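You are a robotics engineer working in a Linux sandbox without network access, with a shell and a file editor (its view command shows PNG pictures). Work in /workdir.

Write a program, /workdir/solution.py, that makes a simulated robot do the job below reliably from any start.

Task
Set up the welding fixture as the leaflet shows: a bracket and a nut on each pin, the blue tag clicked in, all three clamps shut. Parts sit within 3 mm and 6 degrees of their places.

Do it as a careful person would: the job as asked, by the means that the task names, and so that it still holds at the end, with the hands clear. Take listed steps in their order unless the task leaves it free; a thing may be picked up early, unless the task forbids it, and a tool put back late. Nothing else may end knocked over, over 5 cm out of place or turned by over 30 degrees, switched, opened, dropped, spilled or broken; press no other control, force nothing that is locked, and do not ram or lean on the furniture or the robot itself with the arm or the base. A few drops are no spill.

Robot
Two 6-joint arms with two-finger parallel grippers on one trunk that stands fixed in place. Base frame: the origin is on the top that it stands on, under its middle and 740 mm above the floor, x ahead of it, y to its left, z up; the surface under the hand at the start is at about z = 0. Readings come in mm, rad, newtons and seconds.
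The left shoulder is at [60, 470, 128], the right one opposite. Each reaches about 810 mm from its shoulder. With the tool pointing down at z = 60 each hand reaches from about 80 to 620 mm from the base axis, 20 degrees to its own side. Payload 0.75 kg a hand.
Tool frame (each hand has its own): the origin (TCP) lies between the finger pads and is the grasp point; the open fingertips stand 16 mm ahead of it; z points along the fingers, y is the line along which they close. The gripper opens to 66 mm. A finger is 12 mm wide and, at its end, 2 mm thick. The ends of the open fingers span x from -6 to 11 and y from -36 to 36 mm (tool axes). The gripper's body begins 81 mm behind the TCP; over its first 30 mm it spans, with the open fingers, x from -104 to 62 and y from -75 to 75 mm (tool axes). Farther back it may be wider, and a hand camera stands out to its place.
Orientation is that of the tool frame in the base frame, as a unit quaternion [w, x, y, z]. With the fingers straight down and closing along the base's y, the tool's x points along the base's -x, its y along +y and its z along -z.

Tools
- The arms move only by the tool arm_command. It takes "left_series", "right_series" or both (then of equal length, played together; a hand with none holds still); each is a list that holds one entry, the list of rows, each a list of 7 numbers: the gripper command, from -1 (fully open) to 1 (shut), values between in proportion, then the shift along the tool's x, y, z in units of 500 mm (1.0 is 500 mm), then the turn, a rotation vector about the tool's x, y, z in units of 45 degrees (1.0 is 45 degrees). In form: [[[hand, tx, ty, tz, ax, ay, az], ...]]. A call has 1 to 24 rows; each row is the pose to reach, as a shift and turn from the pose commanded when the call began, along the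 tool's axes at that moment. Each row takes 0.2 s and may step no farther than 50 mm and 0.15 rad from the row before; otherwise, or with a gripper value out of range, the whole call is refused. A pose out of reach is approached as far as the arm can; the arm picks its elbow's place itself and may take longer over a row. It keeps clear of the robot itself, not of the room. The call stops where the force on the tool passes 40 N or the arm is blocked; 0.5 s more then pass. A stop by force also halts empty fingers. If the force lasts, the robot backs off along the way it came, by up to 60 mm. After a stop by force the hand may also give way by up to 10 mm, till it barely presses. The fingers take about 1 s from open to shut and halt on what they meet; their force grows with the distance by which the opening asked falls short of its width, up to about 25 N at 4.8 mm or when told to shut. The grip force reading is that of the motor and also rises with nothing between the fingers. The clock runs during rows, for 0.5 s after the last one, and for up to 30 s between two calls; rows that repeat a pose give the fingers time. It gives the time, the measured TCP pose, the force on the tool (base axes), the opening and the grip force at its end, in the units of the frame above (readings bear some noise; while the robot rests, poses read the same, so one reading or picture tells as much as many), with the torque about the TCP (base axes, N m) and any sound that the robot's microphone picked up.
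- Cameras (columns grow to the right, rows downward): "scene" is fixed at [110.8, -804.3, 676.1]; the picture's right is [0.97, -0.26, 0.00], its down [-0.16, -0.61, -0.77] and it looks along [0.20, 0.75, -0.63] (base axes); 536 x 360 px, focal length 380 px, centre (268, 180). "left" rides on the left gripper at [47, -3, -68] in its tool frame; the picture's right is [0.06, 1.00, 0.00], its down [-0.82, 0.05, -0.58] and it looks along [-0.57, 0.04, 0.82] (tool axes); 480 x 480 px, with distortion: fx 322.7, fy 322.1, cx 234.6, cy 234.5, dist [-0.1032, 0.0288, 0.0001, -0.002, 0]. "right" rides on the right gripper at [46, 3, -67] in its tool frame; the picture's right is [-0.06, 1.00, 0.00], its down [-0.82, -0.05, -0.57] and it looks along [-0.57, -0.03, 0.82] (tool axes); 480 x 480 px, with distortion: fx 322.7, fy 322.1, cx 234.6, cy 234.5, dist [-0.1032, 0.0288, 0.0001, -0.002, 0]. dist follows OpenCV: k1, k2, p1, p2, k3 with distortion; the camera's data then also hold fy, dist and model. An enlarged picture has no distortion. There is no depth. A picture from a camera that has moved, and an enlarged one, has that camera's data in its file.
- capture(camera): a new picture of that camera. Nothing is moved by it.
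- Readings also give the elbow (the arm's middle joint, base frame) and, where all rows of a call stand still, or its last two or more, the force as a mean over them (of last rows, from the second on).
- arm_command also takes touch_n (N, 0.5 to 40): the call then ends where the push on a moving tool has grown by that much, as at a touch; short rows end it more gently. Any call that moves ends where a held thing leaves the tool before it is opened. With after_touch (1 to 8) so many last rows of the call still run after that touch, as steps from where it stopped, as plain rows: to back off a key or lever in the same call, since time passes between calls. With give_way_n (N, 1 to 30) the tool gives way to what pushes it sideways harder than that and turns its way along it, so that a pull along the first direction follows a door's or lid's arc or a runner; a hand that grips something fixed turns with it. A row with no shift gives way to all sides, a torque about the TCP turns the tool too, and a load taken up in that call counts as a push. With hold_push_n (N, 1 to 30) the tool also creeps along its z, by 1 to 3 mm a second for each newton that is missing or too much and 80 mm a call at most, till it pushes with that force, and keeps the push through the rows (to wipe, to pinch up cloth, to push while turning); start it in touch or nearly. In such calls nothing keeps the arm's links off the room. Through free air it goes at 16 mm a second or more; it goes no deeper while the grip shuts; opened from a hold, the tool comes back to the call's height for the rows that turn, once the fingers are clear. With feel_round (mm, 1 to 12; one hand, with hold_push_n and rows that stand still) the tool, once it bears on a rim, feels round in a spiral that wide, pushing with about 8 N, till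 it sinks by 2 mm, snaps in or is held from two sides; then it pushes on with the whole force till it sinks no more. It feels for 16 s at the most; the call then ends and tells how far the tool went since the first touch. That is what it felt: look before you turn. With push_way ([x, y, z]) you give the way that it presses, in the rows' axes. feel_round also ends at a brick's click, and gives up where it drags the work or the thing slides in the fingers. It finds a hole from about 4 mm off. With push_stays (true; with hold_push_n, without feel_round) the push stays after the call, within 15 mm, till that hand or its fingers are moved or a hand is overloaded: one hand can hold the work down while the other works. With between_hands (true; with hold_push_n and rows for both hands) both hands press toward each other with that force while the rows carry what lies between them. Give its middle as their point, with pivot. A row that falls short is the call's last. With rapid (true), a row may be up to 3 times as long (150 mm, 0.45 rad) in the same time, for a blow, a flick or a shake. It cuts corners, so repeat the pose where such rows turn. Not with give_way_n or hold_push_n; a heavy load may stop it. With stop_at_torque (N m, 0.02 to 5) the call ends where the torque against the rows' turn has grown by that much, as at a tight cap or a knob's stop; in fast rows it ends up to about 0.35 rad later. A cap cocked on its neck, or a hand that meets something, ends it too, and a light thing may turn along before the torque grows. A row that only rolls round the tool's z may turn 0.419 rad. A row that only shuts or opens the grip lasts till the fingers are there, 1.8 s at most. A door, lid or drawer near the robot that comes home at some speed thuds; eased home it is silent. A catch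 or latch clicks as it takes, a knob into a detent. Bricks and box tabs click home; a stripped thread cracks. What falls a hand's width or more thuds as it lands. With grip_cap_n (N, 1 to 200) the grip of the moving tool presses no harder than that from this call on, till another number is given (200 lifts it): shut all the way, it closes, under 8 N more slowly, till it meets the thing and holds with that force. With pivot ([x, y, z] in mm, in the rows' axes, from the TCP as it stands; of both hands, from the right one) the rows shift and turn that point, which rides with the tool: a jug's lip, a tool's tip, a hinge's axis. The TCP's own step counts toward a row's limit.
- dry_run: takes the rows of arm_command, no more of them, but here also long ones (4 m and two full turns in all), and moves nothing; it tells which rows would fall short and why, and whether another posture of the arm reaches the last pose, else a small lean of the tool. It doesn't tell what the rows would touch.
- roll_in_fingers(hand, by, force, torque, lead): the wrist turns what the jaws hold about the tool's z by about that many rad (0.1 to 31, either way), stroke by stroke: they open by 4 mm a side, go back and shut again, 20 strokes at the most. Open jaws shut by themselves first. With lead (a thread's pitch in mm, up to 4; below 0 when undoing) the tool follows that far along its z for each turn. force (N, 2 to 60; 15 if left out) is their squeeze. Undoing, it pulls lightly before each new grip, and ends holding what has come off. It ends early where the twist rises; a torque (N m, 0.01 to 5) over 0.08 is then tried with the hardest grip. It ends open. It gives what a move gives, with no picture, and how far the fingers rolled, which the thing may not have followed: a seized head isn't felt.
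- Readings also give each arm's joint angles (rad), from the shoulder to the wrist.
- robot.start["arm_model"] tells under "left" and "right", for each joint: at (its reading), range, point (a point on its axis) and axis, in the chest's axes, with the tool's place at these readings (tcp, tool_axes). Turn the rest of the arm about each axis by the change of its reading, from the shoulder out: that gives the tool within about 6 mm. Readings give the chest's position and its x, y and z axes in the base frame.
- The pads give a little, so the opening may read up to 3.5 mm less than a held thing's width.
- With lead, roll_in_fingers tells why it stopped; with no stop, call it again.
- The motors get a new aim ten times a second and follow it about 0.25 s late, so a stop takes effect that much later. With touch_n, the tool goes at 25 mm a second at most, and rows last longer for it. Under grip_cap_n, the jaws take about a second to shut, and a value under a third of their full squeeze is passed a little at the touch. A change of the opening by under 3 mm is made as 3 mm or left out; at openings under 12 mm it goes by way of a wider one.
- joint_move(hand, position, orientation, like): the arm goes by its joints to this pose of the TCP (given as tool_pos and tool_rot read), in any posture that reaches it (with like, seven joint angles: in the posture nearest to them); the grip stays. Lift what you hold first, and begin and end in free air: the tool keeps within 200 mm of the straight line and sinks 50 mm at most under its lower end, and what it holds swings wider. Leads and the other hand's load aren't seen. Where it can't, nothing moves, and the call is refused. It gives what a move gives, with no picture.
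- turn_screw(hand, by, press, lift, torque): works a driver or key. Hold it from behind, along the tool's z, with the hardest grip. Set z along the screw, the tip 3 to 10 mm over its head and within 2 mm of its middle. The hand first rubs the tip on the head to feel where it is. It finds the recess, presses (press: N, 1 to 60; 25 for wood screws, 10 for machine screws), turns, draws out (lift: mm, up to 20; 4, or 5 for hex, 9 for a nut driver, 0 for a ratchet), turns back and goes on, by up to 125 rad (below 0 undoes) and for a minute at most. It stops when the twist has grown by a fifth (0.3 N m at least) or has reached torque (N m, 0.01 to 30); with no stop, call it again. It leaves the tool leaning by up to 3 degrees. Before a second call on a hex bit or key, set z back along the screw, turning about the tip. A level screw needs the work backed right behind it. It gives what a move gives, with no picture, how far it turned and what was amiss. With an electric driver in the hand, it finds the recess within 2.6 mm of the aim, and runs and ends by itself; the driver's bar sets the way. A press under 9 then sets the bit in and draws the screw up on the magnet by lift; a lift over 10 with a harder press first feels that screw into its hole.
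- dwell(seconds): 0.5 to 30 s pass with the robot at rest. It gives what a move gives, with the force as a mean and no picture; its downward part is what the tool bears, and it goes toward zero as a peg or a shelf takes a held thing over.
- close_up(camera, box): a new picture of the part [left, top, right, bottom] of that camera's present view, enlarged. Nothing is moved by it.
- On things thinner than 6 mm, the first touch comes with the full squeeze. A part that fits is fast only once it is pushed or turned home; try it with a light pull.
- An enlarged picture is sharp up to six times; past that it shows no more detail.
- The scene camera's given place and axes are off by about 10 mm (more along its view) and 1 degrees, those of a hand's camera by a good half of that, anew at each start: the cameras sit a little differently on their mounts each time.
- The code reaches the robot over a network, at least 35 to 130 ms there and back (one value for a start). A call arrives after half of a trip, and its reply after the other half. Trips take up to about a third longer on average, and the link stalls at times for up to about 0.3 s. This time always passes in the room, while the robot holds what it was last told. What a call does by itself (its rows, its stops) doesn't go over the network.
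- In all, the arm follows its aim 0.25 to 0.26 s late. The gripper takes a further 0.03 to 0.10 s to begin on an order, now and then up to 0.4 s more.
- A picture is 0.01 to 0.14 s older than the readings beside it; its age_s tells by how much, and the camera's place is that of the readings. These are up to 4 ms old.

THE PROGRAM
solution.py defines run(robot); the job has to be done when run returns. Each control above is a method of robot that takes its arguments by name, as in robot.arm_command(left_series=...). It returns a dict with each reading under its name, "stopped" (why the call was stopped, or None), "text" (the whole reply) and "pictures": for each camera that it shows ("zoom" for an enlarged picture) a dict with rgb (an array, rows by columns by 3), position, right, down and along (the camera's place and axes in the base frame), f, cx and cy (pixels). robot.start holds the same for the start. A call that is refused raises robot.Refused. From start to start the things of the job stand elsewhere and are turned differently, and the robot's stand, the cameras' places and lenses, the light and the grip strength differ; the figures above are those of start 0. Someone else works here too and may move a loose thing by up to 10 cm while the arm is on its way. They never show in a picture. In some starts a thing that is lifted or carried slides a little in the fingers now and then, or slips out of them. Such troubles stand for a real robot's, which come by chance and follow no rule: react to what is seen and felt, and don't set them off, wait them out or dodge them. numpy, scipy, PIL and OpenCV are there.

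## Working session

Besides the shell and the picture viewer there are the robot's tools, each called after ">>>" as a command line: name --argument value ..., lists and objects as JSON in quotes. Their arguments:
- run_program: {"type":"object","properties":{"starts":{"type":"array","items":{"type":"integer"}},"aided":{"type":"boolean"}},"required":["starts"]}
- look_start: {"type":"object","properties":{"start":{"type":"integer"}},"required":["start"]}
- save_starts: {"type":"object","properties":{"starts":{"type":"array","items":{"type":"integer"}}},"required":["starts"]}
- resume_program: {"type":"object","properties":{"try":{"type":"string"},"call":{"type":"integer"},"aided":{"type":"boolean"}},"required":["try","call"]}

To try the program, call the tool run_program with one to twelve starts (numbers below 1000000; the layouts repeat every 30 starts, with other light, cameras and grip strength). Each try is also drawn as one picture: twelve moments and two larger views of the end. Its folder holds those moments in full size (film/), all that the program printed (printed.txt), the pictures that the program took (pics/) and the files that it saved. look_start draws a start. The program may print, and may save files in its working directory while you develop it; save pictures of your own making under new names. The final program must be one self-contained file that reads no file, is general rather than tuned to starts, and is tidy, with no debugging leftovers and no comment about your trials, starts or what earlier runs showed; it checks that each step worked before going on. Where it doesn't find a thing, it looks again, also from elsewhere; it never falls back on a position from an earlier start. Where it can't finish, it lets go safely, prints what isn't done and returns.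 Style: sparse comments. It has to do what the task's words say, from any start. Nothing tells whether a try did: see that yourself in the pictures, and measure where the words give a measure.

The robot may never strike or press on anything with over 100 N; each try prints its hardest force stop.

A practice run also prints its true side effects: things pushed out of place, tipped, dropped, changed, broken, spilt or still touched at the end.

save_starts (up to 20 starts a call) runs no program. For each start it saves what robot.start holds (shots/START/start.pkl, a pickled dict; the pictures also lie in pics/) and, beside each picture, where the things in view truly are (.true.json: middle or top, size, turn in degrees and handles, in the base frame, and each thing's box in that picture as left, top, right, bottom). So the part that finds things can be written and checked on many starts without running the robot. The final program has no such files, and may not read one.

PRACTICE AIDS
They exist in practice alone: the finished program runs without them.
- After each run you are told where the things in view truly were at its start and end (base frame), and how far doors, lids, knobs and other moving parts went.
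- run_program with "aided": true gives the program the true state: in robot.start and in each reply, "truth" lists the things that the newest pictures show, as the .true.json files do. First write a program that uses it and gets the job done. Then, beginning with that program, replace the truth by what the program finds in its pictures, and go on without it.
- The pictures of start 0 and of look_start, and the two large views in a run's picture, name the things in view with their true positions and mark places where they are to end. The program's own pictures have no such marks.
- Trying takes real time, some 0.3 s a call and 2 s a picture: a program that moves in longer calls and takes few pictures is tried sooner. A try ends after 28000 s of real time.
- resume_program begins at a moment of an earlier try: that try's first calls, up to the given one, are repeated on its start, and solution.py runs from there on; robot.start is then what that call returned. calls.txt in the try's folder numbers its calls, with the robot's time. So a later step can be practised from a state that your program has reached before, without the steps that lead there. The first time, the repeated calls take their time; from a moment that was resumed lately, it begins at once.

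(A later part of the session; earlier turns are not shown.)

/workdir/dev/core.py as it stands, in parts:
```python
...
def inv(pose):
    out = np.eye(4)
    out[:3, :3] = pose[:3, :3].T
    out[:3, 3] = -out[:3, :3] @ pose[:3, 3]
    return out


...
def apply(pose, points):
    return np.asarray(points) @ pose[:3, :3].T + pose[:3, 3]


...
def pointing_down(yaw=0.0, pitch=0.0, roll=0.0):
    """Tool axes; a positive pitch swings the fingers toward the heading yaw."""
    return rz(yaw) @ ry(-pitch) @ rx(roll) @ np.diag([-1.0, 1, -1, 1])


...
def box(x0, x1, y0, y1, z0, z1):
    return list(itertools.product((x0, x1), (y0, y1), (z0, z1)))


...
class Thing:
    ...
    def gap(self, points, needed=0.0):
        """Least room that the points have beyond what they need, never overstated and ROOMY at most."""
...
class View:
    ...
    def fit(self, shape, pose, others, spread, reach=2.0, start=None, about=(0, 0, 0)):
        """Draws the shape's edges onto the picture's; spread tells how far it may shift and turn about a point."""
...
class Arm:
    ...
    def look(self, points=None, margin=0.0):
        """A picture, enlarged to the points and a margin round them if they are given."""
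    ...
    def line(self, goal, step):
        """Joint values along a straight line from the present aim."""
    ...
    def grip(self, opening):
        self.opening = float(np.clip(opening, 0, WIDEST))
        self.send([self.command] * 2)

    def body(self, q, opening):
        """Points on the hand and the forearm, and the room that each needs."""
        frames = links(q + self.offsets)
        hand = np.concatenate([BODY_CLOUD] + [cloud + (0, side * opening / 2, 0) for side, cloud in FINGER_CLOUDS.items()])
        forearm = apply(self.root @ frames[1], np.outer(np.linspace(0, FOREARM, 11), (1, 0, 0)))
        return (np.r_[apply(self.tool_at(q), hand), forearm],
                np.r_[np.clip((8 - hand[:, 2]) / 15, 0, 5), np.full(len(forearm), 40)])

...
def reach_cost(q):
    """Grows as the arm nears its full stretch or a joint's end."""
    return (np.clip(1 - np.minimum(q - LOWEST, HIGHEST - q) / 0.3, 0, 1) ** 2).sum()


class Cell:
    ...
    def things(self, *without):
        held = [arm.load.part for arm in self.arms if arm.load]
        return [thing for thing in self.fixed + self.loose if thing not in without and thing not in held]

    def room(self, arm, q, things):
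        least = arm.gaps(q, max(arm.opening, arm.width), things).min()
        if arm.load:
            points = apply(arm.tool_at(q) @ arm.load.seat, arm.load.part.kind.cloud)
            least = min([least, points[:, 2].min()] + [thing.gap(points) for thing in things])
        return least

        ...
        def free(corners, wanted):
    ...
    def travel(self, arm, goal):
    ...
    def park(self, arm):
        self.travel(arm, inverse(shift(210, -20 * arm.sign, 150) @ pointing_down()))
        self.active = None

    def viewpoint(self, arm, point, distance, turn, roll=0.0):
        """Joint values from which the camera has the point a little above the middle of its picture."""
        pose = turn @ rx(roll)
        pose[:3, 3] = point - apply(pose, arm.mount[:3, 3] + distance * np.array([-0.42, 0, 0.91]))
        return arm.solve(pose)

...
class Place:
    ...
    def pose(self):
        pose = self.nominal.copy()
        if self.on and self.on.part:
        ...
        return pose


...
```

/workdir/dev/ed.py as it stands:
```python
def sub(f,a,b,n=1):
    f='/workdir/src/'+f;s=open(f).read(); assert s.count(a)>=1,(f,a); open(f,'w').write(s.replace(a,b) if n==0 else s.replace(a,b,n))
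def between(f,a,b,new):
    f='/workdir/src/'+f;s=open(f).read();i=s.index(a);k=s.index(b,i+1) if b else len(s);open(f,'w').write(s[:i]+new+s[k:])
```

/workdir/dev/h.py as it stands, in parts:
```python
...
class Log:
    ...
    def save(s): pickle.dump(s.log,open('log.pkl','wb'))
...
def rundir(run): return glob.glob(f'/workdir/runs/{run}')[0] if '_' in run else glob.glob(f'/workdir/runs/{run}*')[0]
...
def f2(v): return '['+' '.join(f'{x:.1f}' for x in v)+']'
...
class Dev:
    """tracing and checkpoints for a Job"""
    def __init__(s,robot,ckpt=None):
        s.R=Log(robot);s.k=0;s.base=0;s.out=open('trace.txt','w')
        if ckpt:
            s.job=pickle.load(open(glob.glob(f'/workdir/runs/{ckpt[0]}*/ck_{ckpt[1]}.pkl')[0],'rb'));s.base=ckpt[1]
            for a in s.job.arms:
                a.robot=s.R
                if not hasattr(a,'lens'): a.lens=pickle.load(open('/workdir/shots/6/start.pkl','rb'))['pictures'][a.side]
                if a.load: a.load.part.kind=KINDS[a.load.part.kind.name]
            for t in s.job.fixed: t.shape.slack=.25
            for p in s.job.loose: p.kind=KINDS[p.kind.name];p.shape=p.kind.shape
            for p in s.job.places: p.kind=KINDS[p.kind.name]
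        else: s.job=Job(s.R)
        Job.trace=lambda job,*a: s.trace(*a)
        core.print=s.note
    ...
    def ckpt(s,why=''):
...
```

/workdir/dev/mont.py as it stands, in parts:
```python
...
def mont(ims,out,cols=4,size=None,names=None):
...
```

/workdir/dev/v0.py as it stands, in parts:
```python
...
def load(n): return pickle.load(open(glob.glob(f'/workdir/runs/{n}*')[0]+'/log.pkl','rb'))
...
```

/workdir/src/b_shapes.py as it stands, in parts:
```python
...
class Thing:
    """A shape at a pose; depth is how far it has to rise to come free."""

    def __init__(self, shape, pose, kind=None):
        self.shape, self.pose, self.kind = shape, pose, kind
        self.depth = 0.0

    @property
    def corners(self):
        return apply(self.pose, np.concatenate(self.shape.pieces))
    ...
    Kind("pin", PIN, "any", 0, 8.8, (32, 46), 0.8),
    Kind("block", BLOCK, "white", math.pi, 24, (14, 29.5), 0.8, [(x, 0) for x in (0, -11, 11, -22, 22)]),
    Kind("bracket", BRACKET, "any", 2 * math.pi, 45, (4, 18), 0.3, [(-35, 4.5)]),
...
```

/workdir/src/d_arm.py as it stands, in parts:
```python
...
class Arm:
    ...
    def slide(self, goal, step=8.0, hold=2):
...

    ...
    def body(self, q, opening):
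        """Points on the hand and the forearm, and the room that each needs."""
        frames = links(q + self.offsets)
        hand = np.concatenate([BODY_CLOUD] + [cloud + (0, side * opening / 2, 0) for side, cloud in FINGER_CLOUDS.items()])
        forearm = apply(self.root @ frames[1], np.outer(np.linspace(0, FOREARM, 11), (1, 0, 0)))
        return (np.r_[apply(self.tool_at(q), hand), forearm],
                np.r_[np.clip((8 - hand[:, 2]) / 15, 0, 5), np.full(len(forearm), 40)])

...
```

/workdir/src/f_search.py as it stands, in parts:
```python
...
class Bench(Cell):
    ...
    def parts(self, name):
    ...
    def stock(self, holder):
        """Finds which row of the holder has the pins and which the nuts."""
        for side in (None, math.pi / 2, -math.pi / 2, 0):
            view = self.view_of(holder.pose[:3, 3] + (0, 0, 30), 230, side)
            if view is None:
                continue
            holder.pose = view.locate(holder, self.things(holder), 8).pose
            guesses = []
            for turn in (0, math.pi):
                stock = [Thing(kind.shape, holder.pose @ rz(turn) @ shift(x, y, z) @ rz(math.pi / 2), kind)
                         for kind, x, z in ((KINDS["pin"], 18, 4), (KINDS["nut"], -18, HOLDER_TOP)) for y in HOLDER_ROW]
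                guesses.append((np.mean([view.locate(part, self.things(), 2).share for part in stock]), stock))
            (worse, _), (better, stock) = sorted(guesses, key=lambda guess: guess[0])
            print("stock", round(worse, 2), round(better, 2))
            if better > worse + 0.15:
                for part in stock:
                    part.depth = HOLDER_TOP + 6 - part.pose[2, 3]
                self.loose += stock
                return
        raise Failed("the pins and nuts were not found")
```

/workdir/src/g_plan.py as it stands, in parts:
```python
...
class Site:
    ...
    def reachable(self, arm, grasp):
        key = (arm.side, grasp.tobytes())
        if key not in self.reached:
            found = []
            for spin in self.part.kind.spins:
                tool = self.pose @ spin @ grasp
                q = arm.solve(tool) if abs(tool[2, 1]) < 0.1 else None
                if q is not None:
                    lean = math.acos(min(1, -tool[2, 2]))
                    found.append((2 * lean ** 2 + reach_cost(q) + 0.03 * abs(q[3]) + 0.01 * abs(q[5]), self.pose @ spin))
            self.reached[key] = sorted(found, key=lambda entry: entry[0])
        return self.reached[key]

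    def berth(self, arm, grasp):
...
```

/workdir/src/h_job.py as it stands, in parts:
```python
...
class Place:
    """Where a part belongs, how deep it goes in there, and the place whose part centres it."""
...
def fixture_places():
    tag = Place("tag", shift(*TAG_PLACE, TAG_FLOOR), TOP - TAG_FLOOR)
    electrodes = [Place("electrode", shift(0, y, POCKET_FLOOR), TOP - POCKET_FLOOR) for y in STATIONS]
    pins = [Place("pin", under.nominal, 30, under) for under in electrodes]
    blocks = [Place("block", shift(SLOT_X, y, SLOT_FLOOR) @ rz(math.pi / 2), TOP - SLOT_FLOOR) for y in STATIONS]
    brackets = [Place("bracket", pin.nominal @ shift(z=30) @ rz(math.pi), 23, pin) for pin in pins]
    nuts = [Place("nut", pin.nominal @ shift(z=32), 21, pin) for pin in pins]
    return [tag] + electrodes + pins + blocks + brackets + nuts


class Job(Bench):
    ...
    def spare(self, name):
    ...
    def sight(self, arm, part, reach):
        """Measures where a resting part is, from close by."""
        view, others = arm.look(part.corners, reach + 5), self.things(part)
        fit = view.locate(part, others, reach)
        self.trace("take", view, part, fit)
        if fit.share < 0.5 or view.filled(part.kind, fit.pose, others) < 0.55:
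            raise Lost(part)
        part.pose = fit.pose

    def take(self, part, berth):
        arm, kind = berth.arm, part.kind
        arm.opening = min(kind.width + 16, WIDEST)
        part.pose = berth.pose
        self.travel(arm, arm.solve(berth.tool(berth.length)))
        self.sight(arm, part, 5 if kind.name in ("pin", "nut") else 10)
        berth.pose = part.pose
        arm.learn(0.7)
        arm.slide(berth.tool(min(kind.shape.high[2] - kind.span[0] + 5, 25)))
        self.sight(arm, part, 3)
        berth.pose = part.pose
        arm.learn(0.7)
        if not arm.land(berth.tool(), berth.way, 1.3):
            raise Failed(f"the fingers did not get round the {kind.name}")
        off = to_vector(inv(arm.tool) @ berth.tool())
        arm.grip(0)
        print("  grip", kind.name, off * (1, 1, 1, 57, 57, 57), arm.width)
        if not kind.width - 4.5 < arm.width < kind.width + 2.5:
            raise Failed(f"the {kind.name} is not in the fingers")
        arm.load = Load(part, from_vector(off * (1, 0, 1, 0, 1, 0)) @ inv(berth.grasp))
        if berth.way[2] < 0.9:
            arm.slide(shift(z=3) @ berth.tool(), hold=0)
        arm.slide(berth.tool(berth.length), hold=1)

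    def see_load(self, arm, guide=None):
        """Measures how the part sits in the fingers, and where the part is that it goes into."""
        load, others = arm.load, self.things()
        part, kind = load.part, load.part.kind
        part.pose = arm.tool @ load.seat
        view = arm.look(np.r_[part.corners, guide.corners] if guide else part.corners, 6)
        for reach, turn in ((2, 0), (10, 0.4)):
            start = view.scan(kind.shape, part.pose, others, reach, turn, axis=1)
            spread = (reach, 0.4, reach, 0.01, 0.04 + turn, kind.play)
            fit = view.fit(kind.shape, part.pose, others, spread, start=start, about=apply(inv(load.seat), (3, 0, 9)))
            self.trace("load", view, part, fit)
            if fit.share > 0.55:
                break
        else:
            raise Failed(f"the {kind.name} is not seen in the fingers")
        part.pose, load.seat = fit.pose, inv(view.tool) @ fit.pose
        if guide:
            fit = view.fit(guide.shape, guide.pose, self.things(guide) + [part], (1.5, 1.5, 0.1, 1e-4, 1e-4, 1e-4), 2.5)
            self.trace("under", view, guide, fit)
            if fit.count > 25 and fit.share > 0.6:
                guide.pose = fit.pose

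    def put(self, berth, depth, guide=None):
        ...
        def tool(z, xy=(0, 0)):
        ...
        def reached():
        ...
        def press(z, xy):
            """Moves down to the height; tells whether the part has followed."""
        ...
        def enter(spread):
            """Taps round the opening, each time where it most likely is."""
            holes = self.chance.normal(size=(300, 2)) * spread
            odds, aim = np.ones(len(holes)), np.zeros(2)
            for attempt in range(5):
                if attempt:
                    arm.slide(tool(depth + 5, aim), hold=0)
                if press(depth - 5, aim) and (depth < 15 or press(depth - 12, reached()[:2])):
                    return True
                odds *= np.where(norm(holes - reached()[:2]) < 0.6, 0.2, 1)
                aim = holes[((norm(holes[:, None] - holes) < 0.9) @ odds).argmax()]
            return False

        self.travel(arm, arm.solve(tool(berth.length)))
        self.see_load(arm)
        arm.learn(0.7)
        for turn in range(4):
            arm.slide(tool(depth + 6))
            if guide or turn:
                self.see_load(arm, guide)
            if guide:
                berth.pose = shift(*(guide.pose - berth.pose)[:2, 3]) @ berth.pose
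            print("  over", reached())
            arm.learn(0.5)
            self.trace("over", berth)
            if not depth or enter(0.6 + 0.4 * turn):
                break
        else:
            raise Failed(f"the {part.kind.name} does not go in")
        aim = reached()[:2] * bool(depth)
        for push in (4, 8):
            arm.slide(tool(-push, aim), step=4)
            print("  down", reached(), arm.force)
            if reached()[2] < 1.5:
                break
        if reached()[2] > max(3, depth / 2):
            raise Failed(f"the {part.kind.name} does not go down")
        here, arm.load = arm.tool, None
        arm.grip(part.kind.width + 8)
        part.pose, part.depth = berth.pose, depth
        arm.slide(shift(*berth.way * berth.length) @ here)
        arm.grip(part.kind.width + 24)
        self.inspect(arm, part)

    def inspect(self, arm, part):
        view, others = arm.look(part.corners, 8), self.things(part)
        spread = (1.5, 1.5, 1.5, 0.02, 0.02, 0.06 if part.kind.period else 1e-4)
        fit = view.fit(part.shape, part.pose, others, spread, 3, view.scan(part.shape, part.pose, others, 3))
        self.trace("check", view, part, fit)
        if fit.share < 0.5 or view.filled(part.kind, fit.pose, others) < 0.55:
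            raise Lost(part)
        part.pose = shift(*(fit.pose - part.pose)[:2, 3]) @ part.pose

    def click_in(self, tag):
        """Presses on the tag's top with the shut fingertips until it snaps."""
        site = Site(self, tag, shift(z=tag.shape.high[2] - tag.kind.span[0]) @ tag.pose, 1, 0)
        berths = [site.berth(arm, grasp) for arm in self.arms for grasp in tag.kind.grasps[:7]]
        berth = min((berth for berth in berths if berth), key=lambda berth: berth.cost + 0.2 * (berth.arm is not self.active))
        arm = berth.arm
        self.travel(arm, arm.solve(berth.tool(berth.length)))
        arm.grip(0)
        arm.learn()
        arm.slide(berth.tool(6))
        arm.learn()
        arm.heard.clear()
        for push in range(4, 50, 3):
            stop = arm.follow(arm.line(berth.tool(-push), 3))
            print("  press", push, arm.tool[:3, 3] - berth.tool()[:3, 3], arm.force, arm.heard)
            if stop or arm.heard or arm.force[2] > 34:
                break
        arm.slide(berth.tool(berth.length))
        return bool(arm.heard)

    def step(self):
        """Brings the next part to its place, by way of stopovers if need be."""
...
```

```bash
cd /workdir/dev; python3 - <<'E'
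from ed import *
sub('b_shapes.py','for x in (0, -11, 11, -22, 22)','for x in (0, -14, 14, -21, 21)')
sub('d_arm.py','np.clip((8 - hand[:, 2]) / 15, 0, 5)','np.clip((8 - hand[:, 2]) / 20, 0, 3)')
sub('g_plan.py','''found.append((2 * lean ** 2 + reach_cost(q) + 0.03 * abs(q[3]) + 0.01 * abs(q[5]), self.pose @ spin))''',
'''cost = 2 * lean ** 2 + reach_cost(q) + 0.03 * abs(q[3]) + 0.01 * abs(q[5]) + off_centre / 300
                    found.append((cost, self.pose @ spin))''')
sub('g_plan.py','''            found = []
            for spin''','''            found, off_centre = [], abs(apply(grasp, (3, 0, 9))[0])
            for spin''')
sub('h_job.py','''            odds, aim = np.ones(len(holes)), np.zeros(2)
            for attempt in range(5):
                if attempt:
                    arm.slide(tool(depth + 5, aim), hold=0)
                if press(depth - 5, aim) and (depth < 15 or press(depth - 12, reached()[:2])):
                    return True
''','''            odds, aim, trim = np.ones(len(holes)), np.zeros(2), np.zeros(2)
            for attempt in range(4):
                if attempt:
                    arm.slide(tool(depth + 7, aim + trim), hold=1)
                if press(depth - 5, aim + trim) and (depth < 15 or press(depth - 12, reached()[:2])):
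                    return True
                trim += 0.5 * (aim - reached()[:2])
''')
sub('h_job.py','for turn in range(4):\n            arm.slide(tool(depth + 6))','for turn in range(5):\n            arm.slide(tool(depth + 6))')
sub('h_job.py','enter(0.6 + 0.4 * turn)','enter(0.6 + 0.3 * turn)')
sub('h_job.py','spread = (reach, 0.4, reach,','spread = (reach, 1.5, reach,')
between('h_job.py','    def inspect(self','    def click_in','')
sub('h_job.py','self.inspect(arm, part)','self.sight(arm, part, 3)')
sub('h_job.py','''        self.sight(arm, part, 5 if kind.name in ("pin", "nut") else 10)
''','''        holder = next((holder for holder in self.parts("holder") if part in holder.stock), None)
        if holder:
            self.sight(arm, holder, 10)
        self.sight(arm, part, 3 if holder else 10)
''')
sub('h_job.py','''        part.pose = fit.pose

    def take''','''        part.move(fit.pose)

    def take''')
sub('h_job.py','''        if berth.way[2] < 0.9:
''','''        if holder:
            holder.stock.remove(part)
        if berth.way[2] < 0.9:
''')
sub('b_shapes.py','''        self.depth = 0.0

''','''        self.depth, self.stock = 0.0, []

    def move(self, pose):
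        for part in self.stock:
            part.pose = pose @ inv(self.pose) @ part.pose
        self.pose = pose

''')
sub('b_shapes.py','"""A shape at a pose; depth is how far it has to rise to come free."""','"""A shape at a pose; depth is how far it has to rise to come free, stock are the parts that stand in it."""')
sub('f_search.py','                self.loose += stock\n','                holder.stock = stock\n                self.loose += stock\n')
sub('h_job.py','''pins = [Place("pin", under.nominal, 30, under) for under in electrodes]''','''pins = [Place("pin", under.nominal, 30, under) for under in electrodes]''')
s=open('h.py').read()
s=s.replace('''            for t in s.job.fixed: t.shape.slack=.25
''','''            for t in s.job.fixed: t.shape.slack=.25
            if not hasattr(s.job.loose[0],'stock'):
                for t in s.job.fixed+s.job.loose: t.stock=[]
                s.job.parts('holder')[0].stock=s.job.spare('pin')+s.job.spare('nut')
''')
open('h.py','w').write(s)
E
python3 build.py; cat > ../solution.py <<'E'
import sys; sys.path.insert(0,'/workdir/dev')
from h import *
def run(robot):
    D=Dev(robot,('021',265));j=D.job
    try:
        while any(not p.part for p in j.places): j.step(); D.ckpt('step')
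    finally: D.R.save()
E
```

```text
(no output)
```

>>> resume_program --try "021_start6" --call 265

```text
start 6: the program crashed; ended at 583 s after 24 calls; force stops 1, the hardest at 47 N; side effects: fix rest0 is still touched; picture: runs/023_start6/film.png
truly, at the start (base frame, mm): copper electrode middle [417.0, -314.0, 15.0], turned -112.0 degrees; white rest block middle [517.0, -199.0, 21.0], turned -20.0 degrees; bracket blank middle [185.0, 345.0, 17.0], turned 12.0 degrees; weld nut middle [193.0, -165.0, 24.0], turned -98.0 degrees; copper electrode middle [277.0, -473.0, 15.0], turned -159.0 degrees; black locating pin middle [248.0, -209.0, 31.0], turned -98.0 degrees; white rest block middle [47.0, -173.0, 21.0], turned -82.0 degrees; bracket blank middle [388.0, 481.0, 17.0], turned -135.0 degrees; weld nut middle [253.0, -173.0, 24.0], turned -98.0 degrees; copper electrode middle [324.0, -351.0, 15.0], turned 28.0 degrees; black locating pin middle [307.0, -217.0, 31.0], turned -98.0 degrees; white rest block middle [405.0, -220.0, 21.0], turned 117.0 degrees; bracket blank middle [444.0, 205.0, 17.0], turned 84.0 degrees; weld nut middle [312.0, -182.0, 24.0], turned -98.0 degrees; blue data tag middle [407.0, -150.0, 13.0], turned 83.0 degrees; middle red clamp middle [404.0, 50.0, 79.0], turned to 90.0 degrees (shut 0.0, open 90.0)
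truly, at the end (base frame, mm): copper electrode middle [245.0, -50.0, 23.0], turned -66.0 degrees; black locating pin middle [245.0, 150.0, 35.0], turned -135.0 degrees; white rest block middle [319.0, 50.0, 37.0], turned 90.0 degrees; bracket blank middle [185.0, 345.0, 17.0], turned 12.0 degrees; weld nut middle [192.0, -168.0, 24.0], turned -98.0 degrees; copper electrode middle [244.0, 150.0, 23.0], turned 153.0 degrees; black locating pin middle [244.0, 50.0, 35.0], turned -75.0 degrees; white rest block middle [320.0, 149.0, 29.0], turned 90.0 degrees; bracket blank middle [388.0, 481.0, 17.0], turned -135.0 degrees; weld nut middle [251.0, -176.0, 24.0], turned -98.0 degrees; copper electrode middle [244.0, 50.0, 23.0], turned 74.0 degrees; white rest block middle [405.0, -220.0, 21.0], turned 117.0 degrees; bracket blank middle [444.0, 205.0, 17.0], turned 84.0 degrees; blue data tag middle [183.0, 0.0, 21.0], turned 82.0 degrees; middle red clamp middle [404.0, 50.0, 79.0], turned to 90.0 degrees (shut 0.0, open 90.0); right red clamp middle [404.0, -50.0, 79.0], turned to 90.0 degrees (shut 0.0, open 90.0)
truly, parts that move: middle red clamp turns from 0 (shut) to 90 (open) degrees: 90 at the start, 90 to 90 on the way, 90 at the end; left red clamp turns from 0 (shut) to 90 (open) degrees: 90 at the start, 90 to 90 on the way, 90 at the end; right red clamp turns from 0 (shut) to 90 (open) degrees: 90 at the start, 90 to 90 on the way, 90 at the end
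Traceback (most recent call last):
  File "solution.py", line 6, in run
    while any(not p.part for p in j.places): j.step(); D.ckpt('step')
                                             ~~~~~~^^
  File "/workdir/dev/core.py", line 1458, in step
    self.put(put, stop.depth, stop.on.part if stop.on and kind.name != "bracket" else None)
    ~~~~~~~~^^^^^^^^^^^^^^^^^^^^^^^^^^^^^^^^^^^^^^^^^^^^^^^^^^^^^^^^^^^^^^^^^^^^^^^^^^^^^^^
  File "/workdir/dev/core.py", line 1409, in put
    if not depth or enter(0.6 + 0.3 * turn):
                    ~~~~~^^^^^^^^^^^^^^^^^^
  File "/workdir/dev/core.py", line 1389, in enter
    arm.slide(tool(depth + 7, aim + trim), hold=1)
    ~~~~~~~~~^^^^^^^^^^^^^^^^^^^^^^^^^^^^^^^^^^^^^
  File "/workdir/dev/core.py", line 800, in slide
    raise Failed(stop)
core.Failed: stopped in row 3 (right hand): the force on the tool passed its limit at 47 N (the readings are from after the stop); the commanded pose is now the measured one
```

```bash
cd /workdir; cat runs/023*/trace.txt | grep -v "ckpt over"| cut -c1-110
```

```text
265 move block right True 1.06 26
268 #1 take block r [0.6 0.1 -0.1 -0.0 -0.1 -0.0] 183 0.92 0.99 x1.7
270 #2 take block r [-0.0 -0.3 0.1 -0.0 0.0 -0.0] 193 0.92 0.99 x1.6
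272   grip block [0.6 0.4 0.9 0.1 0.1 0.3] 23.1
277 #3 load block r [0.3 1.0 1.0 0.2 0.6 -0.3] 164 0.48 0.88 x1.6
277 #4 load block r [-1.8 1.0 -2.2 0.1 4.6 -0.2] 161 0.92 0.93 x1.6
278   over [0.7 0.5 16.2]
279   press -5.0 [0.0 0.0] [-1.2 1.5 -0.4] [1.0 5.0 8.8]
281   press -5.0 [0.6 -0.6] [-0.9 1.8 -0.7] [0.7 2.9 9.7]
283   press -5.0 [1.1 -1.5] [-0.4 2.4 -0.7] [2.0 6.1 13.3]
285   press -5.0 [1.3 -2.6] [-0.2 2.1 -1.0] [2.2 8.3 11.0]
287 #5 load block r [0.8 1.0 0.6 0.3 -0.1 0.0] 144 0.78 0.82 x1.7
287   over [0.0 2.3 8.9]
288   press -5.0 [0.0 0.0] [0.1 0.9 -2.3] [2.1 4.3 2.1]
```

```bash
cd /workdir/dev; cat > l1.py <<'E'
from h import *
L=pickle.load(open(rundir(sys.argv[1])+'/log.pkl','rb'));base=int(sys.argv[2]);side=sys.argv[5] if len(sys.argv)>5 else 'right'
for i,(n,k,r) in enumerate(L):
    if not int(sys.argv[3])<=i+base<=int(sys.argv[4]): continue
    if n=='arm_command':
        rows=np.array(k[[x for x in k if 'series' in x][0]][0])
        print(i+base,len(rows),'end',f2(rows[-1,1:4]*500),f2(rows[-1,4:]*45),'pos',r[side+'_tool_pos'],'F',r[side+'_wrist_force'],'w',r[side+'_gripper_width'],np.array(r[side+'_joint angles']),r['stopped'] or '',r.get('heard') or '')
    else: print(i+base,n)
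E
python3 l1.py 023 265 272 290; python3 - <<'E'
from h import *
ims=[cv2.imread(f'{rundir("023")}/tr_{k:03d}.jpg') for k in (2,3,4,5)]
print(sorted(glob.glob(rundir("023")+'/film/*')))
mont(ims,'/workdir/v/a.png',4,480)
E
```

```text
272 2 end [0.0 -0.0 -0.0] [0.0 0.0 0.0] pos [496.6, -187.7, 34.5] F [1.0, 1.5, 6.5] w 23.1 [ 0.73  0.54  0.    1.54 -0.55  0.89  1.39]  
273 7 end [-34.0 4.1 -59.8] [-1.8 -1.3 1.2] pos [495.5, -188.5, 78.2] F [-1.4, -1.6, -6.5] w 23.1 [ 0.73  0.47  0.    1.49 -0.5   0.99  1.32]  
274 24 end [27.2 -146.7 -442.6] [-30.8 16.4 44.1] pos [219.3, -256.8, 460.1] F [1.6, 0.3, -3.1] w 23.1 [ 1.19 -0.51  0.    1.4  -0.34  1.57  2.05]  
275 24 end [156.9 -29.0 318.5] [0.2 29.7 -106.6] pos [282.5, -5.0, 225.5] F [-5.7, -9.7, -5.3] w 23.1 [1.09 0.22 0.   1.37 0.11 1.08 0.05]  
276 10 end [21.5 -33.7 143.9] [-4.8 3.4 -30.0] pos [318.3, 30.9, 87.1] F [-2.7, -3.4, 1.0] w 23.1 [ 1.02  0.52  0.    1.36  0.26  0.87 -0.67]  
277 close_up
278 6 end [20.5 4.6 29.8] [-0.8 -3.6 0.1] pos [317.0, 29.9, 56.0] F [1.3, 5.4, 6.4] w 23.1 [ 1.01  0.53  0.    1.49  0.39  0.7  -0.8 ]  
279 6 end [5.8 0.6 9.4] [-0.1 0.0 -0.0] pos [314.9, 30.7, 49.4] F [0.7, 4.4, 8.7] w 23.1 [ 1.01  0.53  0.    1.5   0.41  0.68 -0.82]  
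280 3 end [-22.5 -4.3 -31.5] [1.3 -2.2 -0.6] pos [313.1, 29.5, 50.7] F [0.9, 6.5, -15.6] w 23.1 [ 1.01  0.53  0.    1.49  0.4   0.7  -0.82]  
281 6 end [24.2 4.6 30.2] [-1.3 2.2 0.6] pos [315.4, 30.9, 49.0] F [0.4, 2.5, 11.1] w 23.1 [ 1.01  0.54  0.    1.5   0.41  0.68 -0.82]  
282 3 end [-22.3 -4.2 -31.5] [1.3 -2.2 -0.6] pos [315.2, 30.6, 49.1] F [6.9, 16.7, -26.8] w 23.1 [ 1.01  0.54  0.    1.5   0.41  0.69 -0.82]  
283 6 end [24.2 4.6 30.1] [-1.3 2.2 0.6] pos [315.9, 31.3, 48.7] F [1.8, 5.4, 13.5] w 23.1 [ 1.01  0.54  0.    1.5   0.43  0.67 -0.83]  
284 3 end [-22.0 -3.9 -31.6] [1.3 -2.2 -0.6] pos [315.9, 30.9, 48.6] F [9.3, 23.4, -29.6] w 23.1 [ 1.01  0.54  0.    1.5   0.42  0.67 -0.83]  
285 6 end [24.1 4.6 30.1] [-1.3 2.2 0.6] pos [315.9, 31.0, 48.5] F [2.4, 8.4, 9.8] w 23.1 [ 1.01  0.54  0.    1.5   0.42  0.67 -0.83]  
286 4 end [-25.8 -0.3 -28.6] [1.2 -2.2 -0.8] pos [316.2, 30.7, 48.3] F [6.7, 14.4, -26.0] w 23.1 [ 1.01  0.54  0.    1.5   0.41  0.67 -0.82]  
287 close_up
288 6 end [22.8 4.4 25.6] [-1.1 2.6 0.5] pos [316.3, 29.7, 47.5] F [2.1, 5.0, 2.3] w 23.1 [ 1.01  0.54  0.    1.5   0.39  0.68 -0.81]  
289 3 end [-21.6 -4.3 -31.9] [1.4 -2.2 -0.5] pos [316.2, 29.7, 48.0] F [2.8, 4.4, 0.0] w 23.1 [ 1.01  0.54  0.    1.49  0.38  0.69 -0.8 ] stopped in row 3 (right hand): the force on the tool passed its limit at 47 N (the readings are from after the stop); the commanded pose is now the measured one 
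['/workdir/runs/023_start6/film/00_532s.png', '/workdir/runs/023_start6/film/01_532s.png', '/workdir/runs/023_start6/film/02_532s.png', '/workdir/runs/023_start6/film/03_563s.png', '/workdir/runs/023_start6/film/04_563s.png', '/workdir/runs/023_start6/film/05_563s.png', '/workdir/runs/023_start6/film/06_563s.png', '/workdir/runs/023_start6/film/07_563s.png', '/workdir/runs/023_start6/film/08_563s.png', '/workdir/runs/023_start6/film/09_583s.png', '/workdir/runs/023_start6/film/10_583s.png', '/workdir/runs/023_start6/film/11_583s.png']
```

View /workdir/v/a.png

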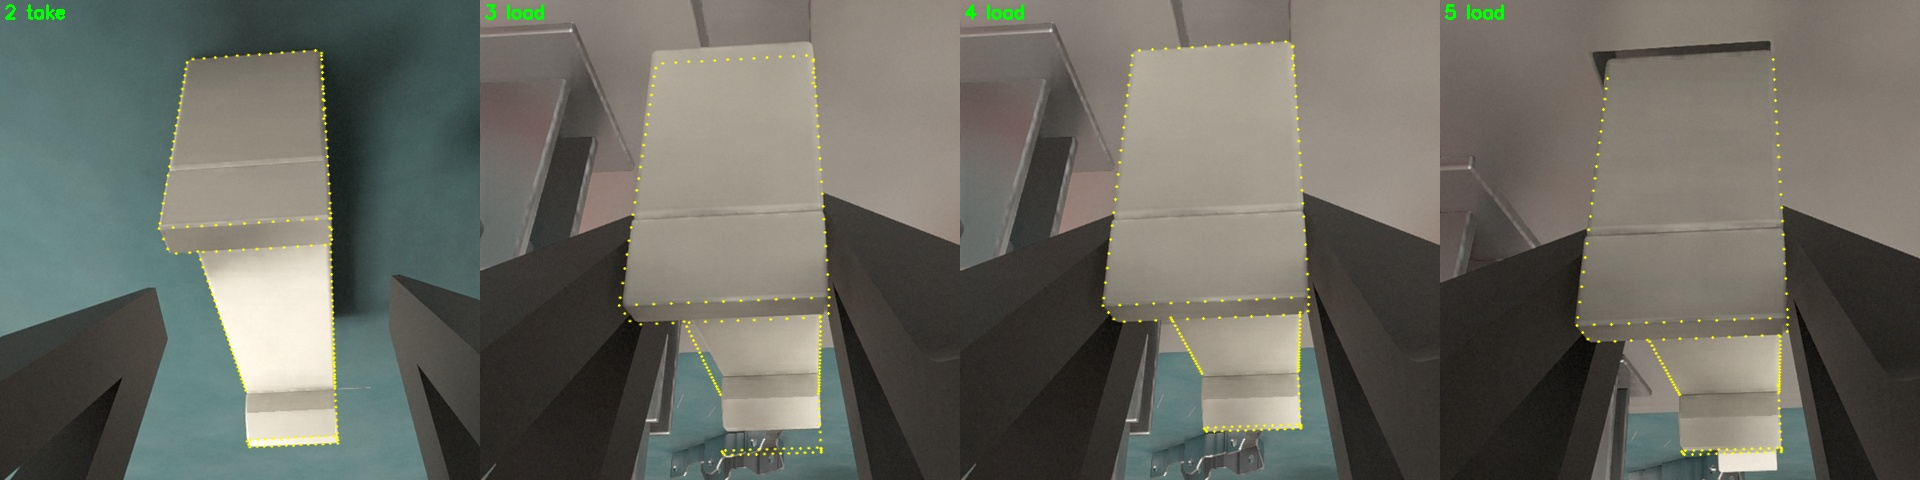

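```bash
cd /workdir/dev; python3 l1.py 021 161 248 261 left; cat > q2.py <<'E'
from h import *
j=pickle.load(open('/workdir/runs/023_start6/ck_287.pkl','rb'))
a=j.arms[0];print(a.tool,a.bias,a.lean)
P,need=a.body(a.q,24)
for t in j.fixed:
    g=t.gap(P,0)
    if g<20:
        k=np.argmin([t.gap([p]) for p in P]);print(t.pose[:3,3],g,P[k],apply(inv(a.tool),P[k]))
E
python3 q2.py
```

```text
248 6 end [-20.4 4.5 21.5] [-0.6 -0.7 -0.6] pos [316.0, 155.4, 49.2] F [2.1, 1.2, 2.2] w 23.1 [0.6  0.17 0.   2.23 1.24 0.65 1.19]  
249 6 end [-7.7 0.3 8.3] [-0.2 0.0 0.1] pos [316.1, 155.3, 41.4] F [-1.3, 7.4, 12.2] w 23.1 [0.6  0.19 0.   2.24 1.29 0.64 1.12]  
250 2 end [19.1 -3.3 -14.7] [0.9 1.3 1.1] pos [313.9, 155.7, 44.7] F [-1.9, 0.2, -6.1] w 23.1 [0.6  0.18 0.   2.23 1.24 0.66 1.18]  
251 5 end [-19.4 4.0 14.2] [-0.9 -1.3 -1.1] pos [316.1, 153.1, 41.3] F [0.1, 1.8, 8.0] w 23.1 [0.6  0.19 0.   2.24 1.3  0.65 1.13]  
252 2 end [19.1 -3.4 -14.7] [0.9 1.3 1.1] pos [314.1, 156.0, 43.6] F [-1.7, 1.5, -6.5] w 23.1 [0.6  0.18 0.   2.24 1.24 0.65 1.19]  
253 5 end [-19.4 4.0 14.2] [-0.9 -1.3 -1.1] pos [315.6, 152.9, 41.0] F [-0.5, 2.1, 8.6] w 23.1 [0.6  0.2  0.   2.24 1.29 0.65 1.13]  
254 2 end [19.1 -3.4 -14.7] [0.9 1.3 1.1] pos [314.0, 155.4, 43.9] F [-1.4, -0.2, -6.6] w 23.1 [0.6  0.18 0.   2.24 1.24 0.65 1.18]  
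255 5 end [-19.4 4.0 14.2] [-0.9 -1.3 -1.1] pos [315.5, 152.4, 40.5] F [-0.1, 1.3, 6.7] w 23.1 [0.6  0.2  0.   2.24 1.3  0.65 1.13]  
256 2 end [19.1 -3.4 -14.7] [0.9 1.3 1.1] pos [315.2, 155.5, 44.9] F [0.7, 0.4, -6.8] w 23.1 [0.6  0.18 0.   2.23 1.25 0.66 1.18]  
257 5 end [-19.4 4.0 14.2] [-0.9 -1.3 -1.1] pos [315.7, 153.2, 40.8] F [-0.9, 1.2, 8.9] w 23.1 [0.6  0.19 0.   2.24 1.29 0.65 1.13]  
258 4 end [19.8 -3.5 -15.4] [0.9 1.3 1.1] pos [314.0, 154.9, 45.9] F [-0.2, -0.3, -6.9] w 23.1 [0.6  0.18 0.   2.23 1.23 0.66 1.19]  
259 capture
260 5 end [-14.8 -0.7 13.1] [-0.5 -3.3 -0.4] pos [315.9, 155.5, 38.1] F [-6.0, 5.5, 0.6] w 23.1 [0.61 0.19 0.   2.22 1.19 0.63 1.23]  
261 5 end [-10.5 3.1 6.7] [-0.3 -0.2 -0.3] pos [316.0, 155.2, 32.5] F [-2.8, 5.3, 8.9] w 23.1 [0.61 0.21 0.   2.23 1.23 0.63 1.18]  
[[ -0.    -1.     0.    74.56]
 [ -0.86   0.     0.51 -21.31]
 [ -0.51  -0.    -0.86  50.06]
 [  0.     0.     0.     1.  ]] [-0.   -0.01  0.   -0.01  0.01  0.01] [ 1. -1. -1. -1.  1.  1.]
[0. 0. 0.] 14.180437832995949 [ 60.62 -19.92  32.18] [ 8. 14. 16.]
[ 127. -100.   66.] 2.2671556559696597 [136.15 -89.73 122.41] [ 21.48 -61.96 -97.  ]
[127.   0.  66.] 14.703281412504303 [106.53 -20.7   86.88] [-19.46 -32.08 -31.15]
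[ 127. -100.    0.] 16.091298033208147 [111.33 -72.91  87.5 ] [ 25.  -37.  -58.5]
[127.   0.   0.] 11.883688593373776 [106.53 -20.7   86.88] [-19.46 -32.08 -31.15]
```

View /workdir/runs/023_start6/film.png

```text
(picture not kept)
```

```bash
cd /workdir/dev; cat > ../solution.py <<'E'
import sys; sys.path.insert(0,'/workdir/dev')
from h import *
def run(robot):
    D=Dev(robot,('021',265));j=D.job;R,L=j.arms;Z=[]
    j.park(L)
    P=np.array(box(95,215,-125,-75,15,140),float)
    for pt,d,yaw,pitch in (((135,-100,85),210,90,.7),((127,-100,85),210,0,.65),((140,-100,85),220,45,-.4),((75,-100,18),140,0,-.1),((75,-100,18),140,90,0)):
        for dp in (0,-.15,-.3,.15,.3):
            q=j.viewpoint(R,np.array(pt,float),d,pointing_down(math.radians(yaw),pitch+dp))
            if q is not None and j.room(R,q,j.things())>10: break
        else: print('none');continue
        j.travel(R,q);v=R.look(P if pt[2]>20 else np.array(box(60,90,-142,-58,8,18),float),3);Z.append((v.rgb,v.camera,v.focal,v.middle));print(v.eye,v.focal)
    pickle.dump(Z,open('z.pkl','wb'))
E
cat > g3.py <<'E'
from h import *
Z=pickle.load(open(rundir('024')+'/z.pkl','rb'));ims=[]
def rect(i,o,ea,eb,ra,rb,s=4.5,st=10):
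    rgb,cam,f,m=Z[i]
    a,b=np.meshgrid(np.arange(*ra,1/s),np.arange(*rb,1/s)[::-1])
    P=np.array(o)+a[...,None]*np.array(ea)+b[...,None]*np.array(eb)
    l=apply(inv(cam),P);u=(l[...,:2]/l[...,2:]*f+m).astype(np.float32)
    im=cv2.remap(((rgb[...,::-1]/255.)**.6*255).astype(np.uint8),u,None,cv2.INTER_CUBIC);g0=im.copy()
    for g in range(ra[0],ra[1],st): x=round((g-ra[0])*s);cv2.line(im,(x,0),(x,999),(255,160,0),1);cv2.putText(g0,str(g),(x+1,10),0,.35,(0,0,255),1)
    for g in range(rb[0],rb[1],st): y=round((rb[1]-g)*s);cv2.line(im,(0,y),(999,y),(255,160,0),1);cv2.putText(g0,str(g),(0,y),0,.35,(0,0,255),1)
    ims.append(cv2.addWeighted(im,.3,g0,.7,0))
rect(0,(0,-106,0),(1,0,0),(0,0,1),(80,220),(10,150))
rect(1,(105,-100,0),(0,1,0),(0,0,1),(-70,70),(10,150))
rect(1,(116,-100,0),(0,1,0),(0,0,1),(-70,70),(10,150))
rect(2,(0,-100,126),(1,0,0),(0,1,0),(80,220),(-70,70))
rect(3,(0,-100,18),(1,0,0),(0,1,0),(30,120),(-50,40),7)
rect(4,(0,-100,18),(1,0,0),(0,1,0),(30,120),(-40,50),7)
mont(ims,'/workdir/v/a.png',3,630)
E
```

```text
(no output)
```

>>> resume_program --try "021_start6" --call 265

```text
start 6: the program ran to its end; ended at 560 s after 11 calls; force stops 0; side effects: none; picture: runs/024_start6/film.png
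truly, at the start (base frame, mm): copper electrode middle [417.0, -314.0, 15.0], turned -112.0 degrees; white rest block middle [517.0, -199.0, 21.0], turned -20.0 degrees; bracket blank middle [185.0, 345.0, 17.0], turned 12.0 degrees; weld nut middle [193.0, -165.0, 24.0], turned -98.0 degrees; copper electrode middle [277.0, -473.0, 15.0], turned -159.0 degrees; black locating pin middle [248.0, -209.0, 31.0], turned -98.0 degrees; white rest block middle [47.0, -173.0, 21.0], turned -82.0 degrees; bracket blank middle [388.0, 481.0, 17.0], turned -135.0 degrees; weld nut middle [253.0, -173.0, 24.0], turned -98.0 degrees; copper electrode middle [324.0, -351.0, 15.0], turned 28.0 degrees; black locating pin middle [307.0, -217.0, 31.0], turned -98.0 degrees; white rest block middle [405.0, -220.0, 21.0], turned 117.0 degrees; bracket blank middle [444.0, 205.0, 17.0], turned 84.0 degrees; weld nut middle [312.0, -182.0, 24.0], turned -98.0 degrees; blue data tag middle [407.0, -150.0, 13.0], turned 83.0 degrees; middle red clamp middle [404.0, 50.0, 79.0], turned to 90.0 degrees (shut 0.0, open 90.0)
truly, at the end (base frame, mm): copper electrode middle [245.0, -50.0, 23.0], turned -66.0 degrees; black locating pin middle [245.0, 150.0, 35.0], turned -135.0 degrees; white rest block middle [517.0, -199.0, 21.0], turned -20.0 degrees; bracket blank middle [185.0, 345.0, 17.0], turned 12.0 degrees; weld nut middle [192.0, -168.0, 24.0], turned -98.0 degrees; copper electrode middle [244.0, 150.0, 23.0], turned 153.0 degrees; black locating pin middle [244.0, 50.0, 35.0], turned -75.0 degrees; white rest block middle [320.0, 149.0, 29.0], turned 90.0 degrees; bracket blank middle [388.0, 481.0, 17.0], turned -135.0 degrees; weld nut middle [251.0, -176.0, 24.0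], turned -98.0 degrees; copper electrode middle [244.0, 50.0, 23.0], turned 74.0 degrees; black locating pin middle [244.0, -49.0, 35.0], turned -75.0 degrees; white rest block middle [405.0, -220.0, 21.0], turned 117.0 degrees; bracket blank middle [444.0, 205.0, 17.0], turned 84.0 degrees; weld nut middle [310.0, -184.0, 24.0], turned -97.0 degrees; blue data tag middle [183.0, 0.0, 21.0], turned 82.0 degrees
truly, parts that move: middle red clamp turns from 0 (shut) to 90 (open) degrees: 90 at the start, 90 to 90 on the way, 90 at the end; left red clamp turns from 0 (shut) to 90 (open) degrees: 90 at the start, 90 to 90 on the way, 90 at the end; right red clamp turns from 0 (shut) to 90 (open) degrees: 90 at the start, 90 to 90 on the way, 90 at the end
[ 133.36 -290.14  176.05] [631.8 631.8]
[ -59.34 -100.1   184.48] [621.2 621.2]
[  89.46 -150.13  293.69] [641.8 641.8]
[ 10.88 -99.33 144.66] [681.2 681.2]
[  74.41 -192.3   123.82] [801.4 801.4]
```

```bash
cd /workdir/dev; python3 g3.py
```

```text
(no output)
```

View /workdir/v/a.png

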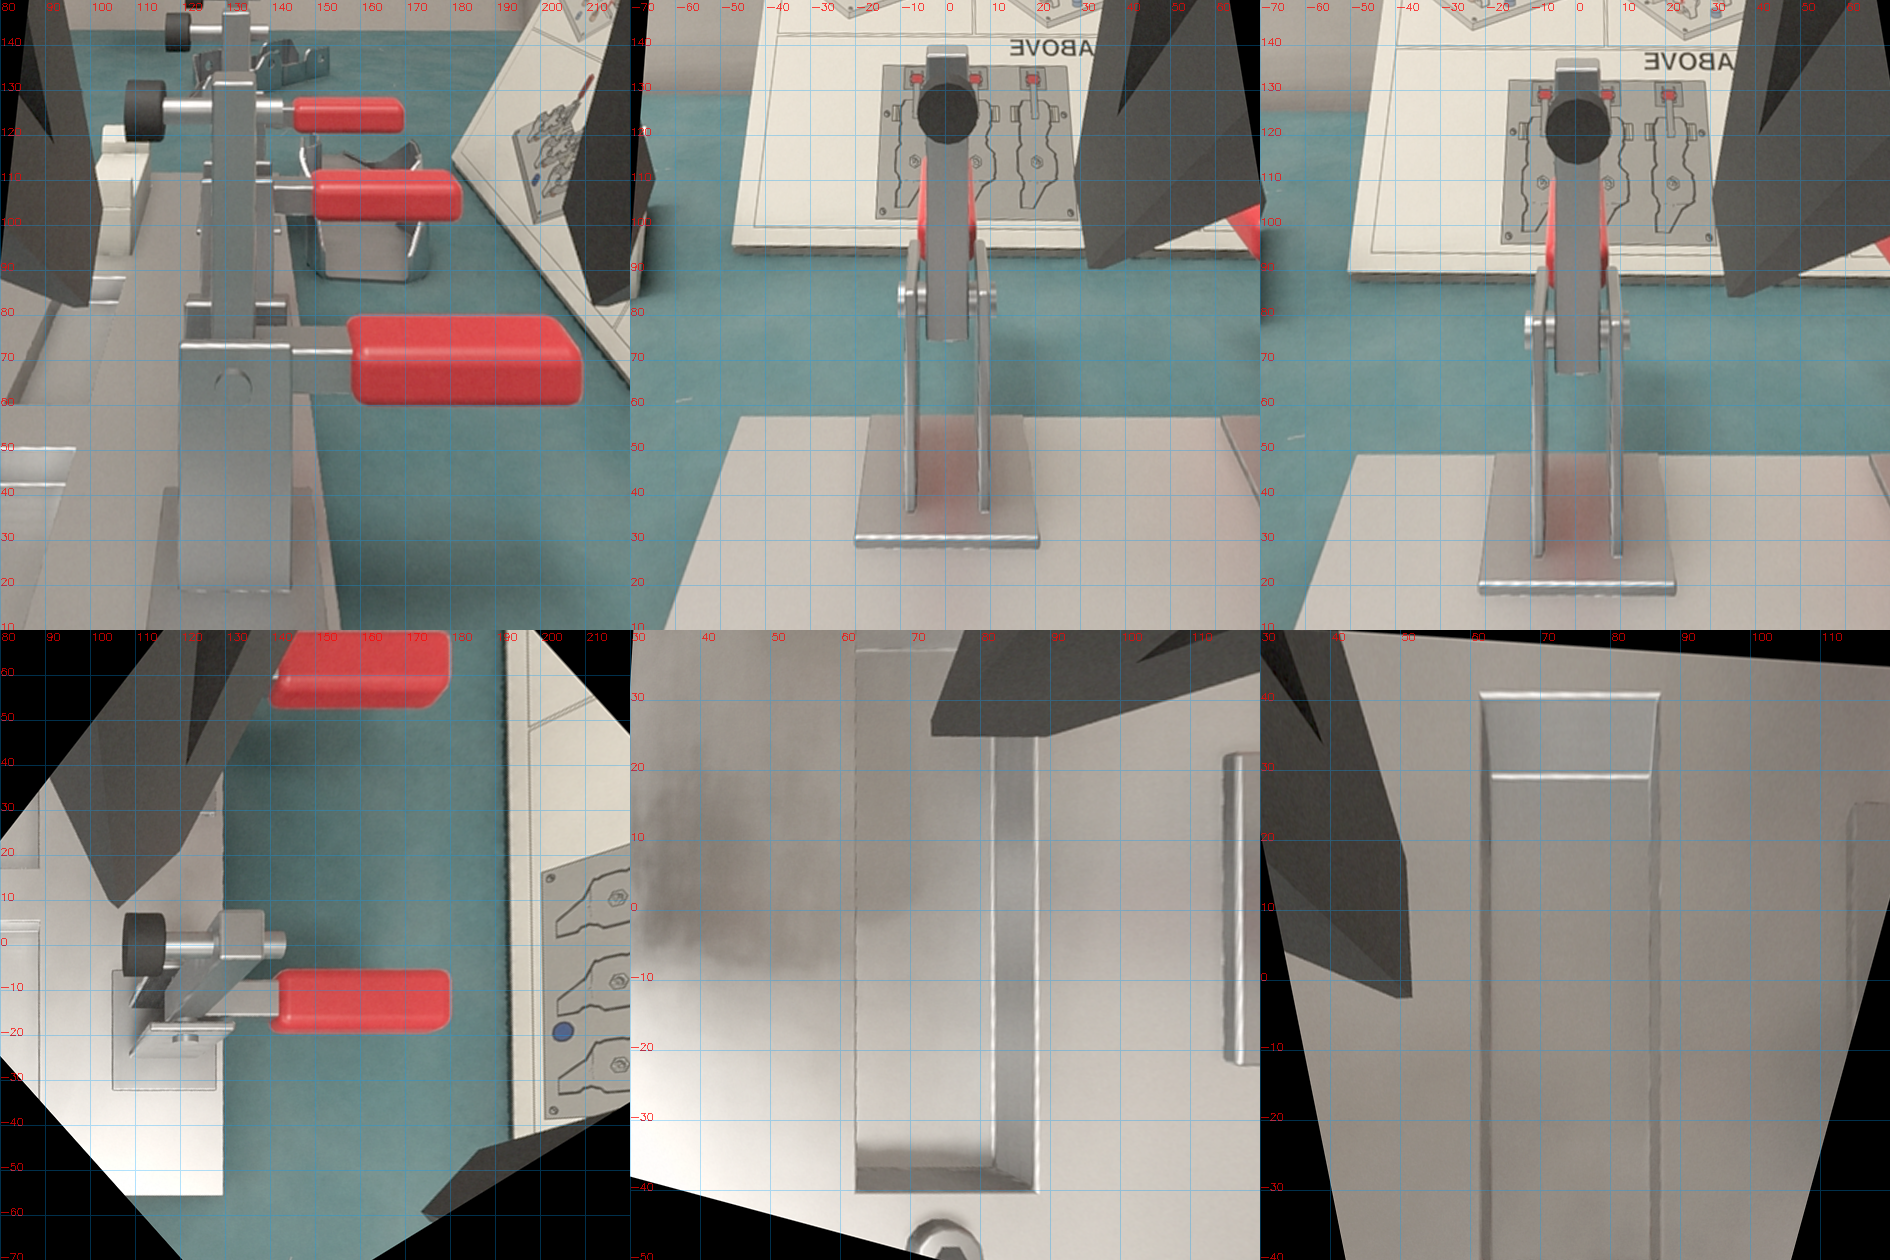

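```bash
cd /workdir/dev; cat > ../solution.py <<'E'
import sys; sys.path.insert(0,'/workdir/dev')
from h import *
def run(robot):
    D=Dev(robot,('023',287));j=D.job;R,L=j.arms;Z=[]
    print(R.tool[:3,3],R.force)
    j.active=None
    for pt,d,yaw,pitch in (((112,-92,124),260,-10,.7),):
        for dy,dp in itertools.product((0,-10,10,-20),(0,-.15,.15,-.3,.3)):
            q=j.viewpoint(L,np.array(pt,float),d,pointing_down(math.radians(yaw+dy),pitch+dp))
            if q is not None and j.room(L,q,j.things())>10: print(dy,dp);break
        else: print('none');continue
        j.travel(L,q);v=L.look(np.array(box(100,140,-120,10,80,150),float),3);cv2.imwrite('side.jpg',cv2.resize(v.rgb[...,::-1],None,fx=2,fy=2))
    R.grip(0);print(R.tool[:3,3],R.force)
    R.grip(32);print(R.tool[:3,3],R.force)
    R.grip(32);print(R.tool[:3,3],R.force)
E
```

```text
(no output)
```

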